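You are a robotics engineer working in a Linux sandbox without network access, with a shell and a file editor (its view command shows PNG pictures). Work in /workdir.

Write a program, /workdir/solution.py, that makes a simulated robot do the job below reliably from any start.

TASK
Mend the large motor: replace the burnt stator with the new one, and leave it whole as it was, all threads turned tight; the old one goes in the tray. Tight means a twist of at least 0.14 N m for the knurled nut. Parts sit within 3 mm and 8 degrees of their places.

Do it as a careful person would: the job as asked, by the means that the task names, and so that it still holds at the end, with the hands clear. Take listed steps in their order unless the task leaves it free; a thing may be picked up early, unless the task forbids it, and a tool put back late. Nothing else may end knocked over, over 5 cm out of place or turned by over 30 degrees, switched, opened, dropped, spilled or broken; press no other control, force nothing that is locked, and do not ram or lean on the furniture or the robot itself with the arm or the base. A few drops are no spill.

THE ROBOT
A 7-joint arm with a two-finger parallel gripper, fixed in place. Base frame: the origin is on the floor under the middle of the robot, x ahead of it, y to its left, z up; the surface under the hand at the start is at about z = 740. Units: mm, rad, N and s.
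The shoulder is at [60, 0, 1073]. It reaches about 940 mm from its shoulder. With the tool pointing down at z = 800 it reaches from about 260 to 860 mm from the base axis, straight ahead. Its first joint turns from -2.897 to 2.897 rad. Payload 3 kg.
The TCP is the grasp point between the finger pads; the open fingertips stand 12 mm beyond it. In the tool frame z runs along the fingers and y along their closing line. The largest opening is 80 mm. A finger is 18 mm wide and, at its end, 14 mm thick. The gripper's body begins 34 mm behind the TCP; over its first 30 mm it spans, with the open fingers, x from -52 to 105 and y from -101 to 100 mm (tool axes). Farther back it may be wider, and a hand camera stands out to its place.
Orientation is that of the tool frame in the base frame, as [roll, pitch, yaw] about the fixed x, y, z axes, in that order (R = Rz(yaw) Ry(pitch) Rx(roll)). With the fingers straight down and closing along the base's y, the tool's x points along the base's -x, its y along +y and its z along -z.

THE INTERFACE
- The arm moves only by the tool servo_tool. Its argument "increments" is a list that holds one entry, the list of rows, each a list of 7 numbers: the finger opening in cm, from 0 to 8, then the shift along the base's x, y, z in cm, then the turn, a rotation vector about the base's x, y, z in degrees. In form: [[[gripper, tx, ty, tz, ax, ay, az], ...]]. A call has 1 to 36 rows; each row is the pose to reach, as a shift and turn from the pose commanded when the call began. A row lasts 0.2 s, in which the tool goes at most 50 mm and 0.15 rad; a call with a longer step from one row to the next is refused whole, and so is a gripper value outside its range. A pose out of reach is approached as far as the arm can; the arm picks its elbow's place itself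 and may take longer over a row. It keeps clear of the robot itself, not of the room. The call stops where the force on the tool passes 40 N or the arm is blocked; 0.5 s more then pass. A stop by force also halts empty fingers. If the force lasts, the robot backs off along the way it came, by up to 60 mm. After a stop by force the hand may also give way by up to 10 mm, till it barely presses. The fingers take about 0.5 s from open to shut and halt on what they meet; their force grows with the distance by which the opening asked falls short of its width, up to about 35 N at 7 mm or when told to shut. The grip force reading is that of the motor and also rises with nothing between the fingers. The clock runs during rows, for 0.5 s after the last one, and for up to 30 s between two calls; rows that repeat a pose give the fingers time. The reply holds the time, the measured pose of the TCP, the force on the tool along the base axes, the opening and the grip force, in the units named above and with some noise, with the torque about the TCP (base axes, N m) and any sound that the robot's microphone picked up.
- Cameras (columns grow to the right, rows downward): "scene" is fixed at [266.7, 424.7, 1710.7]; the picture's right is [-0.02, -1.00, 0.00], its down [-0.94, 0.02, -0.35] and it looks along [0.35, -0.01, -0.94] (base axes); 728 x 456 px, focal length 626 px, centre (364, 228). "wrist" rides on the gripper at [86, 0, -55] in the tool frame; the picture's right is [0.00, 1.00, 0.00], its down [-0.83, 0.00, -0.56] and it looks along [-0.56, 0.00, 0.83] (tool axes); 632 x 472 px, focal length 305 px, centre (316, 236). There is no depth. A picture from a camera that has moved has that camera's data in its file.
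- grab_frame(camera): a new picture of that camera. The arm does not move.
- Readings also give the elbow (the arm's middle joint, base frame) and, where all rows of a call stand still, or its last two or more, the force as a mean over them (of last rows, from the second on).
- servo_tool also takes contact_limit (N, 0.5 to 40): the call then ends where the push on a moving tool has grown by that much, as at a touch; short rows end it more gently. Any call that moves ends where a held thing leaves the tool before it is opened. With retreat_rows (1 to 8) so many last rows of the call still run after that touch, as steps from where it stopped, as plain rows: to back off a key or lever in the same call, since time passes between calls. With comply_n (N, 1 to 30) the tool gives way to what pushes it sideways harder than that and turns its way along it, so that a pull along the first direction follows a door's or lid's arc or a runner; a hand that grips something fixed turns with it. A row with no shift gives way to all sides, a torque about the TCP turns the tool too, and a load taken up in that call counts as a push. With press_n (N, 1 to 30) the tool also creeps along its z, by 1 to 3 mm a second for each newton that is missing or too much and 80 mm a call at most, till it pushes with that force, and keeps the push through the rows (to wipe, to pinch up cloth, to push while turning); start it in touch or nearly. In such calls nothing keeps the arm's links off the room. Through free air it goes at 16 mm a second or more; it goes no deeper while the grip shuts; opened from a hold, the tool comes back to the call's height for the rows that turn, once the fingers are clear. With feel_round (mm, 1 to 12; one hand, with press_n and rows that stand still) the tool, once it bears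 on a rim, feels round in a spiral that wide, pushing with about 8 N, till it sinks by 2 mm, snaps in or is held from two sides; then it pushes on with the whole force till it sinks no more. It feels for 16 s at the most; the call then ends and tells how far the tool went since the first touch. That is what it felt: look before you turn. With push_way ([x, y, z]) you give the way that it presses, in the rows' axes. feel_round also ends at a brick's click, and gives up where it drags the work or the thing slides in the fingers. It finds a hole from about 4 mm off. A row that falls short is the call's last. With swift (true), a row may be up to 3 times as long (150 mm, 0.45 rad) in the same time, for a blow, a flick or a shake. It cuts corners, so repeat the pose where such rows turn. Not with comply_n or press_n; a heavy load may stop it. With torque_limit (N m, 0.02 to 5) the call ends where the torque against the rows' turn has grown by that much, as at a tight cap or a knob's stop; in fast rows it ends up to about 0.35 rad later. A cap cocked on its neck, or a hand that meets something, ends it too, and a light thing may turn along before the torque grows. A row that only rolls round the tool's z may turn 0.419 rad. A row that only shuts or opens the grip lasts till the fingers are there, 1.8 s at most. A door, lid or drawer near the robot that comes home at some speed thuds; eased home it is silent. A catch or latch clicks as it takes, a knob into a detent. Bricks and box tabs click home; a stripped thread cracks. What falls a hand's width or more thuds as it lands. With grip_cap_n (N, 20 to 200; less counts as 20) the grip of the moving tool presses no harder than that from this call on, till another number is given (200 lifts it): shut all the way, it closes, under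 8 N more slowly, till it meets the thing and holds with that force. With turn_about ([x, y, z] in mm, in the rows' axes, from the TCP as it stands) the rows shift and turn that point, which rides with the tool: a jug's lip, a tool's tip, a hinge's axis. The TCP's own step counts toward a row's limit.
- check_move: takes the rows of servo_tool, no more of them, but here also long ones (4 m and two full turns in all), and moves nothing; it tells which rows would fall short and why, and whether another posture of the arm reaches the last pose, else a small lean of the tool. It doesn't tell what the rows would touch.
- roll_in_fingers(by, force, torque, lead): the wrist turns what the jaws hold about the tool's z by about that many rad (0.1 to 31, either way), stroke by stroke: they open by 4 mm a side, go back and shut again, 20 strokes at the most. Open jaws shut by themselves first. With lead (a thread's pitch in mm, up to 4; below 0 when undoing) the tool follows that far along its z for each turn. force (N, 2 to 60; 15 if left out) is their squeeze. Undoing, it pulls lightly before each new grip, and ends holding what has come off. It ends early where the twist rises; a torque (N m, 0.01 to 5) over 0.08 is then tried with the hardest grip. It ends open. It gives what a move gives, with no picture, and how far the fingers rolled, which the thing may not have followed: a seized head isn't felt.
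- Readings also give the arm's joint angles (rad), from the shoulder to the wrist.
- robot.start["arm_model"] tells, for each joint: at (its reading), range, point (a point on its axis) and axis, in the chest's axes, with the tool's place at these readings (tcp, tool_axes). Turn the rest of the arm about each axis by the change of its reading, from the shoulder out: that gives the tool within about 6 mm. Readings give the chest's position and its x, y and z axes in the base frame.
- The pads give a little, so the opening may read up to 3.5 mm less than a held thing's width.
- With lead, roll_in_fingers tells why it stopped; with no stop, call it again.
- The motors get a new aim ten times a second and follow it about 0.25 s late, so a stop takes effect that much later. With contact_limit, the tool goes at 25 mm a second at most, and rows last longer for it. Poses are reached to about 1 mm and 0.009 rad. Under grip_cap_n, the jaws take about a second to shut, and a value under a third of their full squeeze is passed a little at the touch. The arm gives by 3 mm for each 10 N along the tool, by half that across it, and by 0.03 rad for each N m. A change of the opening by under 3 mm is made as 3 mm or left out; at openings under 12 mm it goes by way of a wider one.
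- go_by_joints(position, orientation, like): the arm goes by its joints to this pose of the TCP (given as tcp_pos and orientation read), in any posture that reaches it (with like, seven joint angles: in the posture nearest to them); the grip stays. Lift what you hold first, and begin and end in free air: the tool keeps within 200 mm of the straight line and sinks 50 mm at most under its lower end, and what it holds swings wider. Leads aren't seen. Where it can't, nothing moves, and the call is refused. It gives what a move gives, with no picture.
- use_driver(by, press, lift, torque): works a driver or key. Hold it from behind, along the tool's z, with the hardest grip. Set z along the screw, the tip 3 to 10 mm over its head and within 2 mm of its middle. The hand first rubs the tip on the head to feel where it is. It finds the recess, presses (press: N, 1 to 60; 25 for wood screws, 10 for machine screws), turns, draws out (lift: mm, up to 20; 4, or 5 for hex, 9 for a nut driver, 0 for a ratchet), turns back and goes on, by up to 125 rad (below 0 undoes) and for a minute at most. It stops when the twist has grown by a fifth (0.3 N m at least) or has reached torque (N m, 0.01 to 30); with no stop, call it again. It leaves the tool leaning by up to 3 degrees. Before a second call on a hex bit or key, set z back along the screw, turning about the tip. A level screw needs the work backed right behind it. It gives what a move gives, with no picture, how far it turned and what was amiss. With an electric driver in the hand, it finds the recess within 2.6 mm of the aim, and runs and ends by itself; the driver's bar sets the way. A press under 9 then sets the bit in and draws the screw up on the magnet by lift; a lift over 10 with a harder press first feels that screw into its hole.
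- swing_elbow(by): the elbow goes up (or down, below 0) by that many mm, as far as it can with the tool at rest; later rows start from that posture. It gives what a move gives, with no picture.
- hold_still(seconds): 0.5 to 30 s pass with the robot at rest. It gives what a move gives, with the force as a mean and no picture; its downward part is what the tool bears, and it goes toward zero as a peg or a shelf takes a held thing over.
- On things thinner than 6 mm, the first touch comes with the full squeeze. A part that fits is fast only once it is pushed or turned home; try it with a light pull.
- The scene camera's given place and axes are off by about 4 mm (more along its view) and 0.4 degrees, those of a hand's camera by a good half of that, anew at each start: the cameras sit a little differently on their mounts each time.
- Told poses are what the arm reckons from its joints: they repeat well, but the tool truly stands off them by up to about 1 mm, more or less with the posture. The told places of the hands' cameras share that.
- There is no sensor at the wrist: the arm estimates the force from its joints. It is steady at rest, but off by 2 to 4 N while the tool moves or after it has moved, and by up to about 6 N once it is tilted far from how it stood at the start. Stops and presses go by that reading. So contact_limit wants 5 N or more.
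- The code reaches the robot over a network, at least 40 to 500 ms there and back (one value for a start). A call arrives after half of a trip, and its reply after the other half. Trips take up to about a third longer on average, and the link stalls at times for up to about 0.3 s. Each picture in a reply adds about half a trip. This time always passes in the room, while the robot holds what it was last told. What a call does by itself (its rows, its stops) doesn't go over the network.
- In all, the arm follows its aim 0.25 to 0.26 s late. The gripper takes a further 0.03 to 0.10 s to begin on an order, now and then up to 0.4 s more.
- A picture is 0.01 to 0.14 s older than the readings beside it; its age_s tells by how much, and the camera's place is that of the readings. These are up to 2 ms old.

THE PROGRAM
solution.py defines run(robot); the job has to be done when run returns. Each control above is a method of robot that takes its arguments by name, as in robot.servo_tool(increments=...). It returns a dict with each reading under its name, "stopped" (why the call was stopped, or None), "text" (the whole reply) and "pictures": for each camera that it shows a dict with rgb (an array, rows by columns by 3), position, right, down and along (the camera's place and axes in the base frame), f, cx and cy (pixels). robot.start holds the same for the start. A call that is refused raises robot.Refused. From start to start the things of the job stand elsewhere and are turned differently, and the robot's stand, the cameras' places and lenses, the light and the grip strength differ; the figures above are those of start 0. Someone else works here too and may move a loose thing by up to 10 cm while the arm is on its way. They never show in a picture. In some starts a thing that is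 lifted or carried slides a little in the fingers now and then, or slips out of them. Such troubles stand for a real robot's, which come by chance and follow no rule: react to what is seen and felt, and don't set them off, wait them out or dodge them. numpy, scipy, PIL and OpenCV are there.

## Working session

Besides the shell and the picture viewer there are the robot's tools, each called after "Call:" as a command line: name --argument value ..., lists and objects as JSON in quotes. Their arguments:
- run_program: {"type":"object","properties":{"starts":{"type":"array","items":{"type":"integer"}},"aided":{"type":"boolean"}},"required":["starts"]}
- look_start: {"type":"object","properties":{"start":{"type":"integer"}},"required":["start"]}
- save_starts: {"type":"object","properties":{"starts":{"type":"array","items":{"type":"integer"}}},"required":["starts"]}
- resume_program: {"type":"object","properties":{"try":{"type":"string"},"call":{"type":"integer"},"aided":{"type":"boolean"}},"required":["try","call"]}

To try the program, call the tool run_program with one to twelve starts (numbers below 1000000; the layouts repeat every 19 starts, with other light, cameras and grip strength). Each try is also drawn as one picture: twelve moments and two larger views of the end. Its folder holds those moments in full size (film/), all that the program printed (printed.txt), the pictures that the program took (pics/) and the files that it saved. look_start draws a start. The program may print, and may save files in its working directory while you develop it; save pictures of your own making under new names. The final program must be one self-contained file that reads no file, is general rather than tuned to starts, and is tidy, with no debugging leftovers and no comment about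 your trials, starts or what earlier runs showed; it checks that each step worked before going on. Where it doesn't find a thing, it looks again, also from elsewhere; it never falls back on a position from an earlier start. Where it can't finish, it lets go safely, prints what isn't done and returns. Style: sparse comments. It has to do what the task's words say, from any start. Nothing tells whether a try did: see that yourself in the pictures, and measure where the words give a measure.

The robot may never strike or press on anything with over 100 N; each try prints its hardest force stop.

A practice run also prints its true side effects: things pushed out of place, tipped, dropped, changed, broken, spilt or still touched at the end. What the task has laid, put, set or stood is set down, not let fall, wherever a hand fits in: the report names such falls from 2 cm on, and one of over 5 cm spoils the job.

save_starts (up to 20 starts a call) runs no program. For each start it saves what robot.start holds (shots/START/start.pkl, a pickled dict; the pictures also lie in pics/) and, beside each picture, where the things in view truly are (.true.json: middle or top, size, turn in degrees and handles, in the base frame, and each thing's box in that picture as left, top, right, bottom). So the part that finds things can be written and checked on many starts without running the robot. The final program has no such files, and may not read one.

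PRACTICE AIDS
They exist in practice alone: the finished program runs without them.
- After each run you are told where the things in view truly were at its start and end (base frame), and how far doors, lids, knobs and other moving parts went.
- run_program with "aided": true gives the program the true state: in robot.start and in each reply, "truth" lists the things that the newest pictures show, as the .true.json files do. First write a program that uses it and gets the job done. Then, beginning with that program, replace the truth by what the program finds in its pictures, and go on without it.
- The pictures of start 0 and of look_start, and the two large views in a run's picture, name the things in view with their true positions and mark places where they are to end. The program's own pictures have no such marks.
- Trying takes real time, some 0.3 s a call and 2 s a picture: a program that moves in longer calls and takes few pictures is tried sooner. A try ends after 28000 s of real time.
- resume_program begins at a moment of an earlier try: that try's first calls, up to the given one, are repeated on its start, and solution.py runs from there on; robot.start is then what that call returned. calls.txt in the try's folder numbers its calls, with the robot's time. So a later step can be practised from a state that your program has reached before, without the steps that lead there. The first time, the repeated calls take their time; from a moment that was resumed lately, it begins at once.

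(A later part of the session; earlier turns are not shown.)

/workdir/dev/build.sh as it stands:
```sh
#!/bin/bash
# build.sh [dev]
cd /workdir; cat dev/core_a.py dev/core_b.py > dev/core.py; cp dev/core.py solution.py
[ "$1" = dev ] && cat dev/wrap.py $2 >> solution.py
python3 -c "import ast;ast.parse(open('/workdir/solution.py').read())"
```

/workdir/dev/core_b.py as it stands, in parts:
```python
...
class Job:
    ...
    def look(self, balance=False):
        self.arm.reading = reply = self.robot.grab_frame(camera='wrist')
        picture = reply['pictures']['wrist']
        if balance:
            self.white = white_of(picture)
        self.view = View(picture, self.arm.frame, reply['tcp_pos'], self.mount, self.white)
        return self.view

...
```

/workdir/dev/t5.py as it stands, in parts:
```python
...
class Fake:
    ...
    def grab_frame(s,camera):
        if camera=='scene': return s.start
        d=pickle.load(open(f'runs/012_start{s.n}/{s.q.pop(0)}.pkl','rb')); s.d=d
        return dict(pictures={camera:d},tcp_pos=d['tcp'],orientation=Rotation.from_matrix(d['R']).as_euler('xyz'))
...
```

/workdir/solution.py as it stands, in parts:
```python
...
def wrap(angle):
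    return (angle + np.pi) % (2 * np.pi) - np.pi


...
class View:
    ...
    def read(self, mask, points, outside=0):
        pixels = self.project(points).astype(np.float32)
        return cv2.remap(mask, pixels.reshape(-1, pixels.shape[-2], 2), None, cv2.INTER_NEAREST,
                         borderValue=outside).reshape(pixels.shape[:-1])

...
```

Call:
run_program --starts '[0,2,3,6,9,13]' --aided true

```text
start 0: the program ran to its end; ended at 0 s after 1 calls; force stops 0; side effects: none; picture: runs/013_start0/film.png
truly, at the start (base frame, mm): new stator middle [507.0, 568.0, 752.0], turned -61.0 degrees; motor bell middle [520.0, 431.0, 783.0], turned -45.0 degrees; ball bearing middle [520.0, 431.0, 804.0], turned -45.0 degrees; knurled nut middle [520.0, 431.0, 817.0], turned -45.0 degrees; burnt stator middle [514.0, 426.0, 771.0], turned -45.0 degrees; scrap top [660.0, 359.0, 744.0], turned -39.0 degrees; yellow plug middle [257.0, 614.0, 745.0], turned -45.0 degrees; yellow plug middle [286.0, 586.0, 745.0], turned -45.0 degrees; yellow plug middle [314.0, 557.0, 745.0], turned -45.0 degrees; charging lead middle [330.0, 687.0, 743.0]; charging lead middle [358.0, 658.0, 743.0]; charging lead middle [387.0, 630.0, 743.0]; yellow plug middle [403.0, 760.0, 745.0], turned -45.0 degrees; yellow plug middle [431.0, 731.0, 745.0], turned -45.0 degrees; yellow plug middle [459.0, 703.0, 745.0], turned -45.0 degrees
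truly, at the end (base frame, mm): new stator middle [507.0, 568.0, 752.0], turned -61.0 degrees; motor bell middle [520.0, 431.0, 783.0], turned -45.0 degrees; ball bearing middle [520.0, 431.0, 804.0], turned -45.0 degrees; knurled nut middle [520.0, 431.0, 817.0], turned -45.0 degrees; burnt stator middle [514.0, 426.0, 771.0], turned -45.0 degrees; scrap top [660.0, 359.0, 744.0], turned -39.0 degrees; yellow plug middle [257.0, 614.0, 745.0], turned -45.0 degrees; yellow plug middle [286.0, 586.0, 745.0], turned -45.0 degrees; yellow plug middle [314.0, 557.0, 745.0], turned -45.0 degrees; charging lead middle [330.0, 687.0, 743.0]; charging lead middle [358.0, 658.0, 743.0]; charging lead middle [387.0, 630.0, 743.0]; yellow plug middle [403.0, 760.0, 745.0], turned -45.0 degrees; yellow plug middle [431.0, 731.0, 745.0], turned -45.0 degrees; yellow plug middle [459.0, 703.0, 745.0], turned -45.0 degrees
^
  File "solution.py", line 474, in look_from_above
    picture = self.robot.grab_frame(camera='scene')['pictures']['scene']
              ~~~~~~~~~~~~~~~~~~~~~^^^^^^^^^^^^^^^^
  File "solution.py", line 917, in call
    s.pic += 1; cam = kw['camera']; d = dict(o['pictures'][cam]); d.update(tcp=o['tcp_pos'], ori=o['orientation'], frame=(j.arm.frame.at, j.arm.frame.axes), mount=j.mount, white=j.white, truth=o.get('truth'), w=o['grip_width'], held=j.held and (j.held.at, j.held.axes))
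                                                                               ~^^^^^^^^^^^
KeyError: 'tcp_pos'

clock 0.0

start 2: the program ran to its end; ended at 0 s after 1 calls; force stops 0; side effects: none; picture: runs/013_start2/film.png
truly, at the start (base frame, mm): new stator middle [515.0, 344.0, 752.0], turned 79.0 degrees; motor bell middle [626.0, 395.0, 783.0], turned -45.0 degrees; ball bearing middle [626.0, 395.0, 804.0], turned -45.0 degrees; knurled nut middle [626.0, 395.0, 817.0], turned -45.0 degrees; burnt stator middle [621.0, 390.0, 771.0], turned -45.0 degrees; scrap top [693.0, 292.0, 744.0], turned -67.0 degrees; yellow plug middle [420.0, 522.0, 745.0], turned -45.0 degrees; yellow plug middle [392.0, 550.0, 745.0], turned -45.0 degrees; yellow plug middle [363.0, 578.0, 745.0], turned -45.0 degrees; charging lead middle [493.0, 595.0, 743.0]; charging lead middle [465.0, 623.0, 743.0]; tray middle [693.0, 292.0, 752.0], turned -67.0 degrees; charging lead middle [436.0, 651.0, 743.0]
truly, at the end (base frame, mm): new stator middle [515.0, 344.0, 752.0], turned 79.0 degrees; motor bell middle [626.0, 395.0, 783.0], turned -45.0 degrees; ball bearing middle [626.0, 395.0, 804.0], turned -45.0 degrees; knurled nut middle [626.0, 395.0, 817.0], turned -45.0 degrees; burnt stator middle [621.0, 390.0, 771.0], turned -45.0 degrees; scrap top [693.0, 292.0, 744.0], turned -67.0 degrees; yellow plug middle [420.0, 522.0, 745.0], turned -45.0 degrees; yellow plug middle [392.0, 550.0, 745.0], turned -45.0 degrees; yellow plug middle [363.0, 578.0, 745.0], turned -45.0 degrees; charging lead middle [493.0, 595.0, 743.0]; charging lead middle [465.0, 623.0, 743.0]; tray middle [693.0, 292.0, 752.0], turned -67.0 degrees; charging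 lead middle [436.0, 651.0, 743.0]
^
  File "solution.py", line 474, in look_from_above
    picture = self.robot.grab_frame(camera='scene')['pictures']['scene']
              ~~~~~~~~~~~~~~~~~~~~~^^^^^^^^^^^^^^^^
  File "solution.py", line 917, in call
    s.pic += 1; cam = kw['camera']; d = dict(o['pictures'][cam]); d.update(tcp=o['tcp_pos'], ori=o['orientation'], frame=(j.arm.frame.at, j.arm.frame.axes), mount=j.mount, white=j.white, truth=o.get('truth'), w=o['grip_width'], held=j.held and (j.held.at, j.held.axes))
                                                                               ~^^^^^^^^^^^
KeyError: 'tcp_pos'

clock 0.0

start 3: the program ran to its end; ended at 0 s after 1 calls; force stops 0; side effects: none; picture: runs/013_start3/film.png
truly, at the start (base frame, mm): new stator middle [544.0, 402.0, 752.0], turned -134.0 degrees; motor bell middle [661.0, 431.0, 783.0], turned -45.0 degrees; ball bearing middle [661.0, 431.0, 804.0], turned -45.0 degrees; knurled nut middle [661.0, 431.0, 817.0], turned -45.0 degrees; burnt stator middle [656.0, 426.0, 771.0], turned -45.0 degrees; scrap top [750.0, 323.0, 744.0], turned -71.0 degrees; yellow plug middle [427.0, 586.0, 745.0], turned -45.0 degrees; yellow plug middle [399.0, 614.0, 745.0], turned -45.0 degrees
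truly, at the end (base frame, mm): new stator middle [544.0, 402.0, 752.0], turned -134.0 degrees; motor bell middle [661.0, 431.0, 783.0], turned -45.0 degrees; ball bearing middle [661.0, 431.0, 804.0], turned -45.0 degrees; knurled nut middle [661.0, 431.0, 817.0], turned -45.0 degrees; burnt stator middle [656.0, 426.0, 771.0], turned -45.0 degrees; scrap top [750.0, 323.0, 744.0], turned -71.0 degrees; yellow plug middle [427.0, 586.0, 745.0], turned -45.0 degrees; yellow plug middle [399.0, 614.0, 745.0], turned -45.0 degrees
^
  File "solution.py", line 474, in look_from_above
    picture = self.robot.grab_frame(camera='scene')['pictures']['scene']
              ~~~~~~~~~~~~~~~~~~~~~^^^^^^^^^^^^^^^^
  File "solution.py", line 917, in call
    s.pic += 1; cam = kw['camera']; d = dict(o['pictures'][cam]); d.update(tcp=o['tcp_pos'], ori=o['orientation'], frame=(j.arm.frame.at, j.arm.frame.axes), mount=j.mount, white=j.white, truth=o.get('truth'), w=o['grip_width'], held=j.held and (j.held.at, j.held.axes))
                                                                               ~^^^^^^^^^^^
KeyError: 'tcp_pos'

clock 0.0

start 6: the program ran to its end; ended at 0 s after 1 calls; force stops 0; side effects: none; picture: runs/013_start6/film.png
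truly, at the start (base frame, mm): new stator middle [475.0, 534.0, 752.0], turned 132.0 degrees; motor bell middle [590.0, 431.0, 783.0], turned -45.0 degrees; ball bearing middle [590.0, 431.0, 804.0], turned -45.0 degrees; knurled nut middle [590.0, 431.0, 817.0], turned -45.0 degrees; burnt stator middle [585.0, 425.0, 771.0], turned -45.0 degrees; scrap top [689.0, 331.0, 744.0], turned -50.0 degrees
truly, at the end (base frame, mm): new stator middle [475.0, 534.0, 752.0], turned 132.0 degrees; motor bell middle [590.0, 431.0, 783.0], turned -45.0 degrees; ball bearing middle [590.0, 431.0, 804.0], turned -45.0 degrees; knurled nut middle [590.0, 431.0, 817.0], turned -45.0 degrees; burnt stator middle [585.0, 425.0, 771.0], turned -45.0 degrees; scrap top [689.0, 331.0, 744.0], turned -50.0 degrees
^
  File "solution.py", line 474, in look_from_above
    picture = self.robot.grab_frame(camera='scene')['pictures']['scene']
              ~~~~~~~~~~~~~~~~~~~~~^^^^^^^^^^^^^^^^
  File "solution.py", line 917, in call
    s.pic += 1; cam = kw['camera']; d = dict(o['pictures'][cam]); d.update(tcp=o['tcp_pos'], ori=o['orientation'], frame=(j.arm.frame.at, j.arm.frame.axes), mount=j.mount, white=j.white, truth=o.get('truth'), w=o['grip_width'], held=j.held and (j.held.at, j.held.axes))
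                                                                               ~^^^^^^^^^^^
KeyError: 'tcp_pos'

clock 0.0

start 9: the program ran to its end; ended at 1 s after 1 calls; force stops 0; side effects: none; picture: runs/013_start9/film.png
truly, at the start (base frame, mm): new stator middle [764.0, -114.0, 752.0], turned 155.0 degrees; motor bell middle [672.0, -163.0, 783.0], turned -90.0 degrees; ball bearing middle [672.0, -163.0, 804.0], turned -90.0 degrees; knurled nut middle [672.0, -163.0, 817.0], turned -90.0 degrees; burnt stator middle [665.0, -163.0, 771.0], turned -90.0 degrees; scrap top [652.0, -314.0, 744.0], turned -88.0 degrees; tray middle [652.0, -314.0, 752.0], turned -88.0 degrees; yellow plug middle [616.0, 72.0, 745.0], turned -90.0 degrees
truly, at the end (base frame, mm): new stator middle [764.0, -114.0, 752.0], turned 155.0 degrees; motor bell middle [672.0, -163.0, 783.0], turned -90.0 degrees; ball bearing middle [672.0, -163.0, 804.0], turned -90.0 degrees; knurled nut middle [672.0, -163.0, 817.0], turned -90.0 degrees; burnt stator middle [665.0, -163.0, 771.0], turned -90.0 degrees; scrap top [652.0, -314.0, 744.0], turned -88.0 degrees; tray middle [652.0, -314.0, 752.0], turned -88.0 degrees; yellow plug middle [616.0, 72.0, 745.0], turned -90.0 degrees
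^
  File "solution.py", line 474, in look_from_above
    picture = self.robot.grab_frame(camera='scene')['pictures']['scene']
              ~~~~~~~~~~~~~~~~~~~~~^^^^^^^^^^^^^^^^
  File "solution.py", line 917, in call
    s.pic += 1; cam = kw['camera']; d = dict(o['pictures'][cam]); d.update(tcp=o['tcp_pos'], ori=o['orientation'], frame=(j.arm.frame.at, j.arm.frame.axes), mount=j.mount, white=j.white, truth=o.get('truth'), w=o['grip_width'], held=j.held and (j.held.at, j.held.axes))
                                                                               ~^^^^^^^^^^^
KeyError: 'tcp_pos'

clock 0.0

start 13: the program ran to its end; ended at 0 s after 1 calls; force stops 0; side effects: none; picture: runs/013_start13/film.png
truly, at the start (base frame, mm): new stator middle [260.0, 414.0, 752.0], turned 119.0 degrees; motor bell middle [213.0, 572.0, 783.0], turned 0.0 degrees; knurled nut middle [213.0, 572.0, 817.0], turned 0.0 degrees; burnt stator middle [213.0, 565.0, 771.0], turned 0.0 degrees; scrap top [342.0, 533.0, 744.0], turned 18.0 degrees; yellow plug middle [-22.0, 516.0, 745.0], turned 0.0 degrees; yellow plug middle [-62.0, 516.0, 745.0], turned 0.0 degrees; yellow plug middle [-102.0, 516.0, 745.0], turned 0.0 degrees; charging lead middle [-22.0, 619.0, 743.0]; charging lead middle [-62.0, 619.0, 743.0]; charging lead middle [-102.0, 619.0, 743.0]; yellow plug middle [-22.0, 722.0, 745.0], turned 0.0 degrees; yellow plug middle [-62.0, 722.0, 745.0], turned 0.0 degrees; yellow plug middle [-102.0, 722.0, 745.0], turned 0.0 degrees
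truly, at the end (base frame, mm): new stator middle [260.0, 414.0, 752.0], turned 119.0 degrees; motor bell middle [213.0, 572.0, 783.0], turned 0.0 degrees; knurled nut middle [213.0, 572.0, 817.0], turned 0.0 degrees; burnt stator middle [213.0, 565.0, 771.0], turned 0.0 degrees; scrap top [342.0, 533.0, 744.0], turned 18.0 degrees; yellow plug middle [-22.0, 516.0, 745.0], turned 0.0 degrees; yellow plug middle [-62.0, 516.0, 745.0], turned 0.0 degrees; yellow plug middle [-102.0, 516.0, 745.0], turned 0.0 degrees; charging lead middle [-22.0, 619.0, 743.0]; charging lead middle [-62.0, 619.0, 743.0]; charging lead middle [-102.0, 619.0, 743.0]; yellow plug middle [-22.0, 722.0, 745.0], turned 0.0 degrees; yellow plug middle [-62.0, 722.0, 745.0], turned 0.0 degrees; yellow plug middle [-102.0, 722.0, 745.0], turned 0.0 degrees
^
  File "solution.py", line 474, in look_from_above
    picture = self.robot.grab_frame(camera='scene')['pictures']['scene']
              ~~~~~~~~~~~~~~~~~~~~~^^^^^^^^^^^^^^^^
  File "solution.py", line 917, in call
    s.pic += 1; cam = kw['camera']; d = dict(o['pictures'][cam]); d.update(tcp=o['tcp_pos'], ori=o['orientation'], frame=(j.arm.frame.at, j.arm.frame.axes), mount=j.mount, white=j.white, truth=o.get('truth'), w=o['grip_width'], held=j.held and (j.held.at, j.held.axes))
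                                                                               ~^^^^^^^^^^^
KeyError: 'tcp_pos'

clock 0.0
```

```bash
cd /workdir; python3 - <<'EOF'
s=open('dev/core_b.py').read()
s=s.replace("""        self.arm.reading = reply = self.robot.grab_frame(camera='wrist')
        picture = reply['pictures']['wrist']
""","""        picture = self.robot.grab_frame(camera='wrist')['pictures']['wrist']
""").replace("self.arm.frame, reply['tcp_pos'], self.mount","self.arm.frame, self.arm.reading['tcp_pos'], self.mount")
open('dev/core_b.py','w').write(s)
s=open('dev/wrap.py').read()
s=s.replace("tcp=o['tcp_pos'], ori=o['orientation']","tcp=j.arm.reading['tcp_pos'], ori=j.arm.reading['orientation']").replace("w=o['grip_width'], held","w=j.arm.reading['grip_width'], held")
open('dev/wrap.py','w').write(s)
EOF
dev/build.sh dev; wc -l solution.py
```

```text
960 solution.py
```

Call:
run_program --starts '[0,6]' --aided true

```text
start 0: the program ran to its end; ended at 505 s after 253 calls; force stops 0; side effects: none; picture: runs/014_start0/film.png
truly, at the start (base frame, mm): new stator middle [507.0, 568.0, 752.0], turned -61.0 degrees; motor bell middle [520.0, 431.0, 783.0], turned -45.0 degrees; ball bearing middle [520.0, 431.0, 804.0], turned -45.0 degrees; knurled nut middle [520.0, 431.0, 817.0], turned -45.0 degrees; burnt stator middle [514.0, 426.0, 771.0], turned -45.0 degrees; scrap top [660.0, 359.0, 744.0], turned -39.0 degrees; yellow plug middle [257.0, 614.0, 745.0], turned -45.0 degrees; yellow plug middle [286.0, 586.0, 745.0], turned -45.0 degrees; yellow plug middle [314.0, 557.0, 745.0], turned -45.0 degrees; charging lead middle [330.0, 687.0, 743.0]; charging lead middle [358.0, 658.0, 743.0]; charging lead middle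 [387.0, 630.0, 743.0]; yellow plug middle [403.0, 760.0, 745.0], turned -45.0 degrees; yellow plug middle [431.0, 731.0, 745.0], turned -45.0 degrees; yellow plug middle [459.0, 703.0, 745.0], turned -45.0 degrees
truly, at the end (base frame, mm): new stator middle [514.0, 426.0, 771.0], turned -45.0 degrees; spacer sleeve middle [520.0, 431.0, 790.0], turned -45.0 degrees; motor bell middle [520.0, 430.0, 783.0], turned -45.0 degrees; ball bearing middle [520.0, 431.0, 804.0], turned -45.0 degrees; knurled nut middle [520.0, 431.0, 817.0], turned 60.0 degrees; burnt stator middle [659.0, 364.0, 756.0], turned -135.0 degrees; scrap top [660.0, 359.0, 744.0], turned -39.0 degrees; yellow plug middle [314.0, 557.0, 745.0], turned -45.0 degrees; tray middle [660.0, 359.0, 752.0], turned -39.0 degrees; yellow plug middle [286.0, 586.0, 745.0], turned -45.0 degrees; charging lead middle [387.0, 630.0, 743.0]; yellow plug middle [257.0, 614.0, 745.0], turned -45.0 degrees; charging lead middle [358.0, 658.0, 743.0]; charging lead middle [330.0, 687.0, 743.0]; yellow plug middle [459.0, 703.0, 745.0], turned -45.0 degrees
The motor is mended.
clock 504.5

start 6: the program ran to its end; ended at 457 s after 240 calls; force stops 0; side effects: none; picture: runs/014_start6/film.png
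truly, at the start (base frame, mm): new stator middle [475.0, 534.0, 752.0], turned 132.0 degrees; motor bell middle [590.0, 431.0, 783.0], turned -45.0 degrees; ball bearing middle [590.0, 431.0, 804.0], turned -45.0 degrees; knurled nut middle [590.0, 431.0, 817.0], turned -45.0 degrees; burnt stator middle [585.0, 425.0, 771.0], turned -45.0 degrees; scrap top [689.0, 331.0, 744.0], turned -50.0 degrees
truly, at the end (base frame, mm): new stator middle [585.0, 426.0, 771.0], turned -45.0 degrees; spacer sleeve middle [590.0, 430.0, 790.0], turned -45.0 degrees; motor bell middle [590.0, 430.0, 783.0], turned -45.0 degrees; ball bearing middle [591.0, 431.0, 804.0], turned -45.0 degrees; knurled nut middle [590.0, 431.0, 819.0], turned -165.0 degrees; burnt stator middle [686.0, 334.0, 756.0], turned -135.0 degrees; scrap top [689.0, 331.0, 744.0], turned -50.0 degrees; tray middle [689.0, 331.0, 752.0], turned -50.0 degrees; yellow plug middle [385.0, 557.0, 745.0], turned -45.0 degrees; yellow plug middle [356.0, 585.0, 745.0], turned -45.0 degrees; charging lead middle [457.0, 630.0, 743.0]; yellow plug middle [328.0, 614.0, 745.0], turned -45.0 degrees; charging lead middle [429.0, 658.0, 743.0]; charging lead middle [401.0, 687.0, 743.0]; yellow plug middle [530.0, 703.0, 745.0], turned -45.0 degrees
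The motor is mended.
clock 456.8
```

```bash
cd /workdir; c(){ sed 's/np.float64//g; s/array//g; s/  */ /g' ; }; sed -n '/>> screw_on/,$p' runs/014_start6/log.txt | c | grep -v ">> stroke" | cut -c1-200 | head -75; echo; sed -n '/>> screw_on/,$p' runs/014_start0/log.txt | c | grep -v ">> stroke" | cut -c1-200 | tail -24
```

```text
>> screw_on knurled nut
203 360.2 servo [ 0.2 -0.2 840.6] yaw 59.7 tilt 0.2 F [-1.8 0.6 0.6] Tz -0.16 w 27.4 elb 46 
>> measure_held knurled nut
204 pic v036 wrist
 fit knurled nut [ -1.13 0.28 842.97] hd -30.3 tilt 2.0 moved [-1.4 0.5 0.4] agree 0.85 shows 1.00 true c [ 1. -0.4 836. ] yaw 121 tilt 0
205 362.7 servo {'conta': 6} [ 0. -0. 829.3] yaw 59.7 tilt 0.2 F [-1.2 0.9 1.5] Tz 0.29 w 27.4 elb 47 stopped in row 8: the force on the tool changed by as much as was asked; the commanded pose now li
206 363.7 servo [ 0. -0. 829.3] yaw 60.1 tilt 0.2 F [-0.3 0.7 3.4] Tz 0.19 w 27.4 elb 47 
207 365.8 servo [ -0.1 -0. 828.7] yaw -60.0 tilt 0.2 F [-2. 2. 2.6] Tz 0.1 w 27.4 elb -16 
 lag 0.0001 true c [ 0.3 0.3 824. ] yaw 1 tilt 0
208 367.0 servo [ -0.1 -0. 828.8] yaw -59.7 tilt 0.2 F [-1.8 3.8 -4.4] Tz 0.06 w 27.4 elb -16 
209 368.1 servo [ -0.1 -0. 828.7] yaw -59.7 tilt 0.2 F [-1.8 1.6 -0.7] Tz 0.05 w 27.4 elb -16 
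210 371.9 servo [ 0.2 0.1 827.9] yaw 60.5 tilt 0.2 F [-1.6 0.2 1.2] Tz 0.01 w 27.4 elb 46 
211 374.0 servo {'torqu': 0.5} [ -0.1 -0.2 827.2] yaw -59.9 tilt 0.1 F [-2. -0.1 0.6] Tz 0.0 w 27.4 elb -12 
 lag 0.0021 true c [ 0.3 0.3 824. ] yaw -119 tilt 0
212 377.4 servo [ 0.4 -0.1 827.4] yaw 60.3 tilt 0.2 F [-0.8 -1.6 0. ] Tz -0.19 w 27.4 elb 46 
213 379.9 servo {'torqu': 0.5} [ -0.2 -0.2 826.8] yaw -59.8 tilt 0.1 F [-2. 1.3 -0.3] Tz -0.15 w 27.4 elb -14 
 lag 0.0041 true c [ 0.3 0.3 823. ] yaw 121 tilt 0
214 383.7 servo [ 0.1 0.1 826.9] yaw 60.5 tilt 0.1 F [-0.8 0.1 0.3] Tz -0.06 w 27.4 elb 48 
215 385.8 servo {'torqu': 0.5} [ -0. -0.1 826.4] yaw -59.8 tilt 0.2 F [-2.8 0. 0.9] Tz 0.1 w 27.4 elb -14 
 lag 0.0041 true c [ 0.3 0.3 823. ] yaw 1 tilt 0
216 389.6 servo [ 0.2 -0.2 826.5] yaw 60.6 tilt 0.2 F [-2.8 0. 0.6] Tz 0.02 w 27.4 elb 47 
217 392.4 servo {'torqu': 0.5} [ -0.2 -0.2 825.6] yaw -59.7 tilt 0.2 F [-2. 0.8 0.7] Tz -0.05 w 27.4 elb -11 
 lag 0.0051 true c [ 0.3 0.3 822. ] yaw -119 tilt 0
218 396.4 servo [ -0. 0.3 827.2] yaw 60.3 tilt 0.1 F [-3.5 0.2 -1.4] Tz -0.18 w 27.4 elb 46 
219 399.9 servo {'torqu': 0.5} [ 0. 0.1 826.5] yaw -59.8 tilt 0.1 F [-2.9 1.1 1.4] Tz -0.03 w 27.4 elb -13 
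 lag 0.0041 true c [ 0.3 0.3 822. ] yaw 120 tilt 0
220 403.6 servo [ 0.2 -0.1 826.1] yaw 60.3 tilt 0.1 F [-2.1 1.3 0.4] Tz -0.11 w 27.4 elb 48 
221 405.7 servo {'torqu': 0.5} [ -0.2 -0.2 825.5] yaw -59.8 tilt 0.1 F [-3.5 2. 0.5] Tz 0.03 w 27.4 elb -14 
 lag 0.0041 true c [ 0.3 0.3 822. ] yaw 0 tilt 0
222 409.5 servo [ 0. 0.1 825.3] yaw 60.3 tilt 0.1 F [-2.5 0.8 -0.4] Tz 0.04 w 27.4 elb 46 
223 412.3 servo {'torqu': 0.5} [ 0.1 -0.1 824.7] yaw -59.8 tilt 0.1 F [-1.2 1.2 0.5] Tz -0.06 w 27.4 elb -12 
 lag 0.0041 true c [ 0.3 0.3 821. ] yaw -120 tilt 0
224 416.0 servo [ 0.3 -0.2 826.1] yaw 60.2 tilt 0.1 F [-2. -2. 1.1] Tz 0.06 w 27.4 elb 48 
225 418.8 servo {'torqu': 0.5} [ -0.2 -0.5 825.2] yaw -59.7 tilt 0.1 F [-0.6 1.1 0.3] Tz -0.02 w 27.4 elb -14 
 lag 0.0061 true c [ 0.3 0.3 821. ] yaw 120 tilt 0
226 422.6 servo [ 0. -0.2 825. ] yaw 60.3 tilt 0.1 F [-2.7 1.7 -0.7] Tz -0.05 w 27.4 elb 47 
227 424.7 servo {'torqu': 0.5} [ 0.2 0.3 824.3] yaw -59.7 tilt 0.1 F [-3.4 1.6 -1.5] Tz -0.15 w 27.4 elb -12 
 lag 0.0061 true c [ 0.3 0.3 820. ] yaw 0 tilt 0
228 428.5 servo [ 0.1 0.3 824.1] yaw 60.4 tilt 0.1 F [-4.2 -1.3 0.9] Tz 0.11 w 27.4 elb 48 
229 430.5 servo {'torqu': 0.5} [ 0.2 0.1 823.6] yaw -60.0 tilt 0.1 F [-0.8 1.3 -1.6] Tz -0.07 w 27.4 elb -14 
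 lag 0.0001 true c [ 0.3 0.3 820. ] yaw -120 tilt 0
230 434.2 servo [ 0.2 0.1 824.1] yaw 60.2 tilt 0.2 F [-2.3 2.3 -0.4] Tz -0.06 w 27.4 elb 46 
231 436.2 servo {'torqu': 0.5} [ 0.2 -0. 823.4] yaw -59.8 tilt 0.4 F [-1.9 2.3 1. ] Tz -0.14 w 27.4 elb -12 
 lag 0.0041 true c [ 0.3 0.3 819. ] yaw 120 tilt 0
232 439.9 servo [ 0.5 -0. 823.4] yaw 60.2 tilt 0.3 F [-0.1 0.2 1.8] Tz 0.05 w 27.4 elb 49 
233 442.7 servo {'torqu': 0.5} [ -0.2 -0.4 822.5] yaw -59.6 tilt 0.1 F [-3.3 0.9 0.6] Tz -0.02 w 27.4 elb -13 
 lag 0.0071 true c [ 0.3 0.3 819. ] yaw 0 tilt 0
234 446.5 servo [ 0.2 -0.1 824. ] yaw 60.5 tilt 0.1 F [-2.3 -1.3 0.7] Tz -0.08 w 27.4 elb 48 
235 449.3 servo {'torqu': 0.5} [ -0.2 -0.1 823.2] yaw -59.6 tilt 0.0 F [ 0.5 -0.1 -0.7] Tz 0.13 w 27.4 elb -11 
 lag 0.0071 true c [ 0.3 0.3 819. ] yaw -120 tilt 0
236 450.8 servo [ -0.3 -0.2 822.4] yaw -59.6 tilt 0.0 F [0.6 0.1 0.2] Tz 0.03 w 44.4 elb -10 
237 452.0 servo [ 0.2 0.1 850.2] yaw -59.6 tilt 0.0 F [-1.4 0.7 0.1] Tz -0.24 w 44.4 elb -12 
>> check_seated knurled nut
238 454.6 servo [ 0.3 -0. 849.8] yaw 0.3 tilt 0.2 F [-1.9 1.3 -0.4] Tz 0.0 w 44.4 elb 15 
239 pic v037 wrist
 fit knurled nut [ -0.07 -0. 826.24] hd -90.0 tilt 0.0 moved [-0.1 -0. -0.3] agree 0.99 shows 1.00 true c [ 0.3 0.3 819. ] yaw -120 tilt 0
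240 456.8 servo [ -19.9 -129.6 1000.1] yaw 0.3 tilt 0.1 F [-2.6 0.6 -0.9] Tz -0.08 w 79.9 elb -45 

238 465.7 servo {'torqu': 0.5} [ 0.4 -0. 821.7] yaw -60.1 tilt 0.1 F [ 0.1 -0.1 -2.3] Tz 0.02 w 26.6 elb -70 
 lag -0.0021 true c [ 0.5 0.3 818. ] yaw -15 tilt 0
239 469.4 servo [ 0.1 -0.2 821.9] yaw 60.1 tilt 0.1 F [-1.3 -1.3 -1.7] Tz -0.13 w 26.6 elb -10 
240 471.9 servo {'torqu': 0.5} [ 0.1 -0.2 821.4] yaw -59.9 tilt 0.1 F [ 1. -1.3 -2.3] Tz 0.04 w 26.6 elb -72 
 lag 0.0009 true c [ 0.5 0.3 817. ] yaw -135 tilt 0
241 475.8 servo [ -0.2 0. 822. ] yaw 60.1 tilt 0.2 F [-0.9 -3. -1.1] Tz -0.18 w 26.6 elb -8 
242 477.9 servo {'torqu': 0.5} [ 0.5 0. 821.5] yaw -59.9 tilt 0.1 F [-0.1 -1.3 -0.8] Tz 0.12 w 26.6 elb -73 
 lag 0.0009 true c [ 0.5 0.3 817. ] yaw 105 tilt 0
243 481.8 servo [ -0.4 0.4 821.8] yaw 60.1 tilt 0.1 F [-2.1 -1.1 -1.4] Tz -0.02 w 26.6 elb -8 
244 484.8 servo {'torqu': 0.5} [ 0.5 0.2 821.3] yaw -59.9 tilt 0.2 F [-0.5 0.8 -0.9] Tz -0.07 w 26.6 elb -73 
 lag 0.0009 true c [ 0.5 0.3 817. ] yaw 104 tilt 0
245 488.7 servo [ 0.3 -0.2 820.7] yaw 60.1 tilt 0.3 F [ 0.8 -1.6 0.2] Tz -0.18 w 26.6 elb -9 
246 491.1 servo {'torqu': 0.5} [ 0.6 0.5 820.9] yaw -36.0 tilt 0.2 F [ 0.3 0.3 -1.3] Tz 0.05 w 26.9 elb -58 stopped in row 6: the torque grew by the amount asked; the commanded pose is now the measure
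 lag 0.4181 true c [ 0.5 0.3 817. ] yaw 104 tilt 0
247 494.8 servo [ 0.1 -0. 820.6] yaw 60.2 tilt 0.2 F [0.6 2.5 0.7] Tz -0.15 w 26.6 elb -7 
248 497.2 servo {'torqu': 0.5} [ -0.2 -0.5 820.7] yaw -39.1 tilt 0.1 F [ 0.9 0.7 -1.9] Tz 0.03 w 27.1 elb -59 stopped in row 6: the torque grew by the amount asked; the commanded pose is now the measu
 lag 0.3641 true c [ 0.5 0.3 817. ] yaw 105 tilt 0
249 498.7 servo [ -0.2 -0.5 820.7] yaw -39.1 tilt 0.1 F [ 1. 1.1 -1.9] Tz 0.07 w 44.2 elb -59 
250 500.0 servo [ -0.1 -0.9 850. ] yaw -39.0 tilt 0.1 F [ 0.6 -1.6 -1.7] Tz -0.18 w 44.2 elb -57 
>> check_seated knurled nut
251 502.1 servo [ -0.4 -0. 849.7] yaw 0.3 tilt 0.3 F [-0.4 -0.2 -2.1] Tz 0.05 w 44.2 elb -37 
252 pic v037 wrist
 fit knurled nut [ 0.03 0.01 824.42] hd -90.0 tilt 0.0 moved [ 0. 0. -0.1] agree 1.00 shows 1.00 true c [ 0.5 0.3 817. ] yaw 105 tilt 0
253 504.5 servo [ -19.7 -130. 1000.4] yaw 0.1 tilt 0.1 F [-0.1 -0.1 -2. ] Tz 0.0 w 79.9 elb -19 
```

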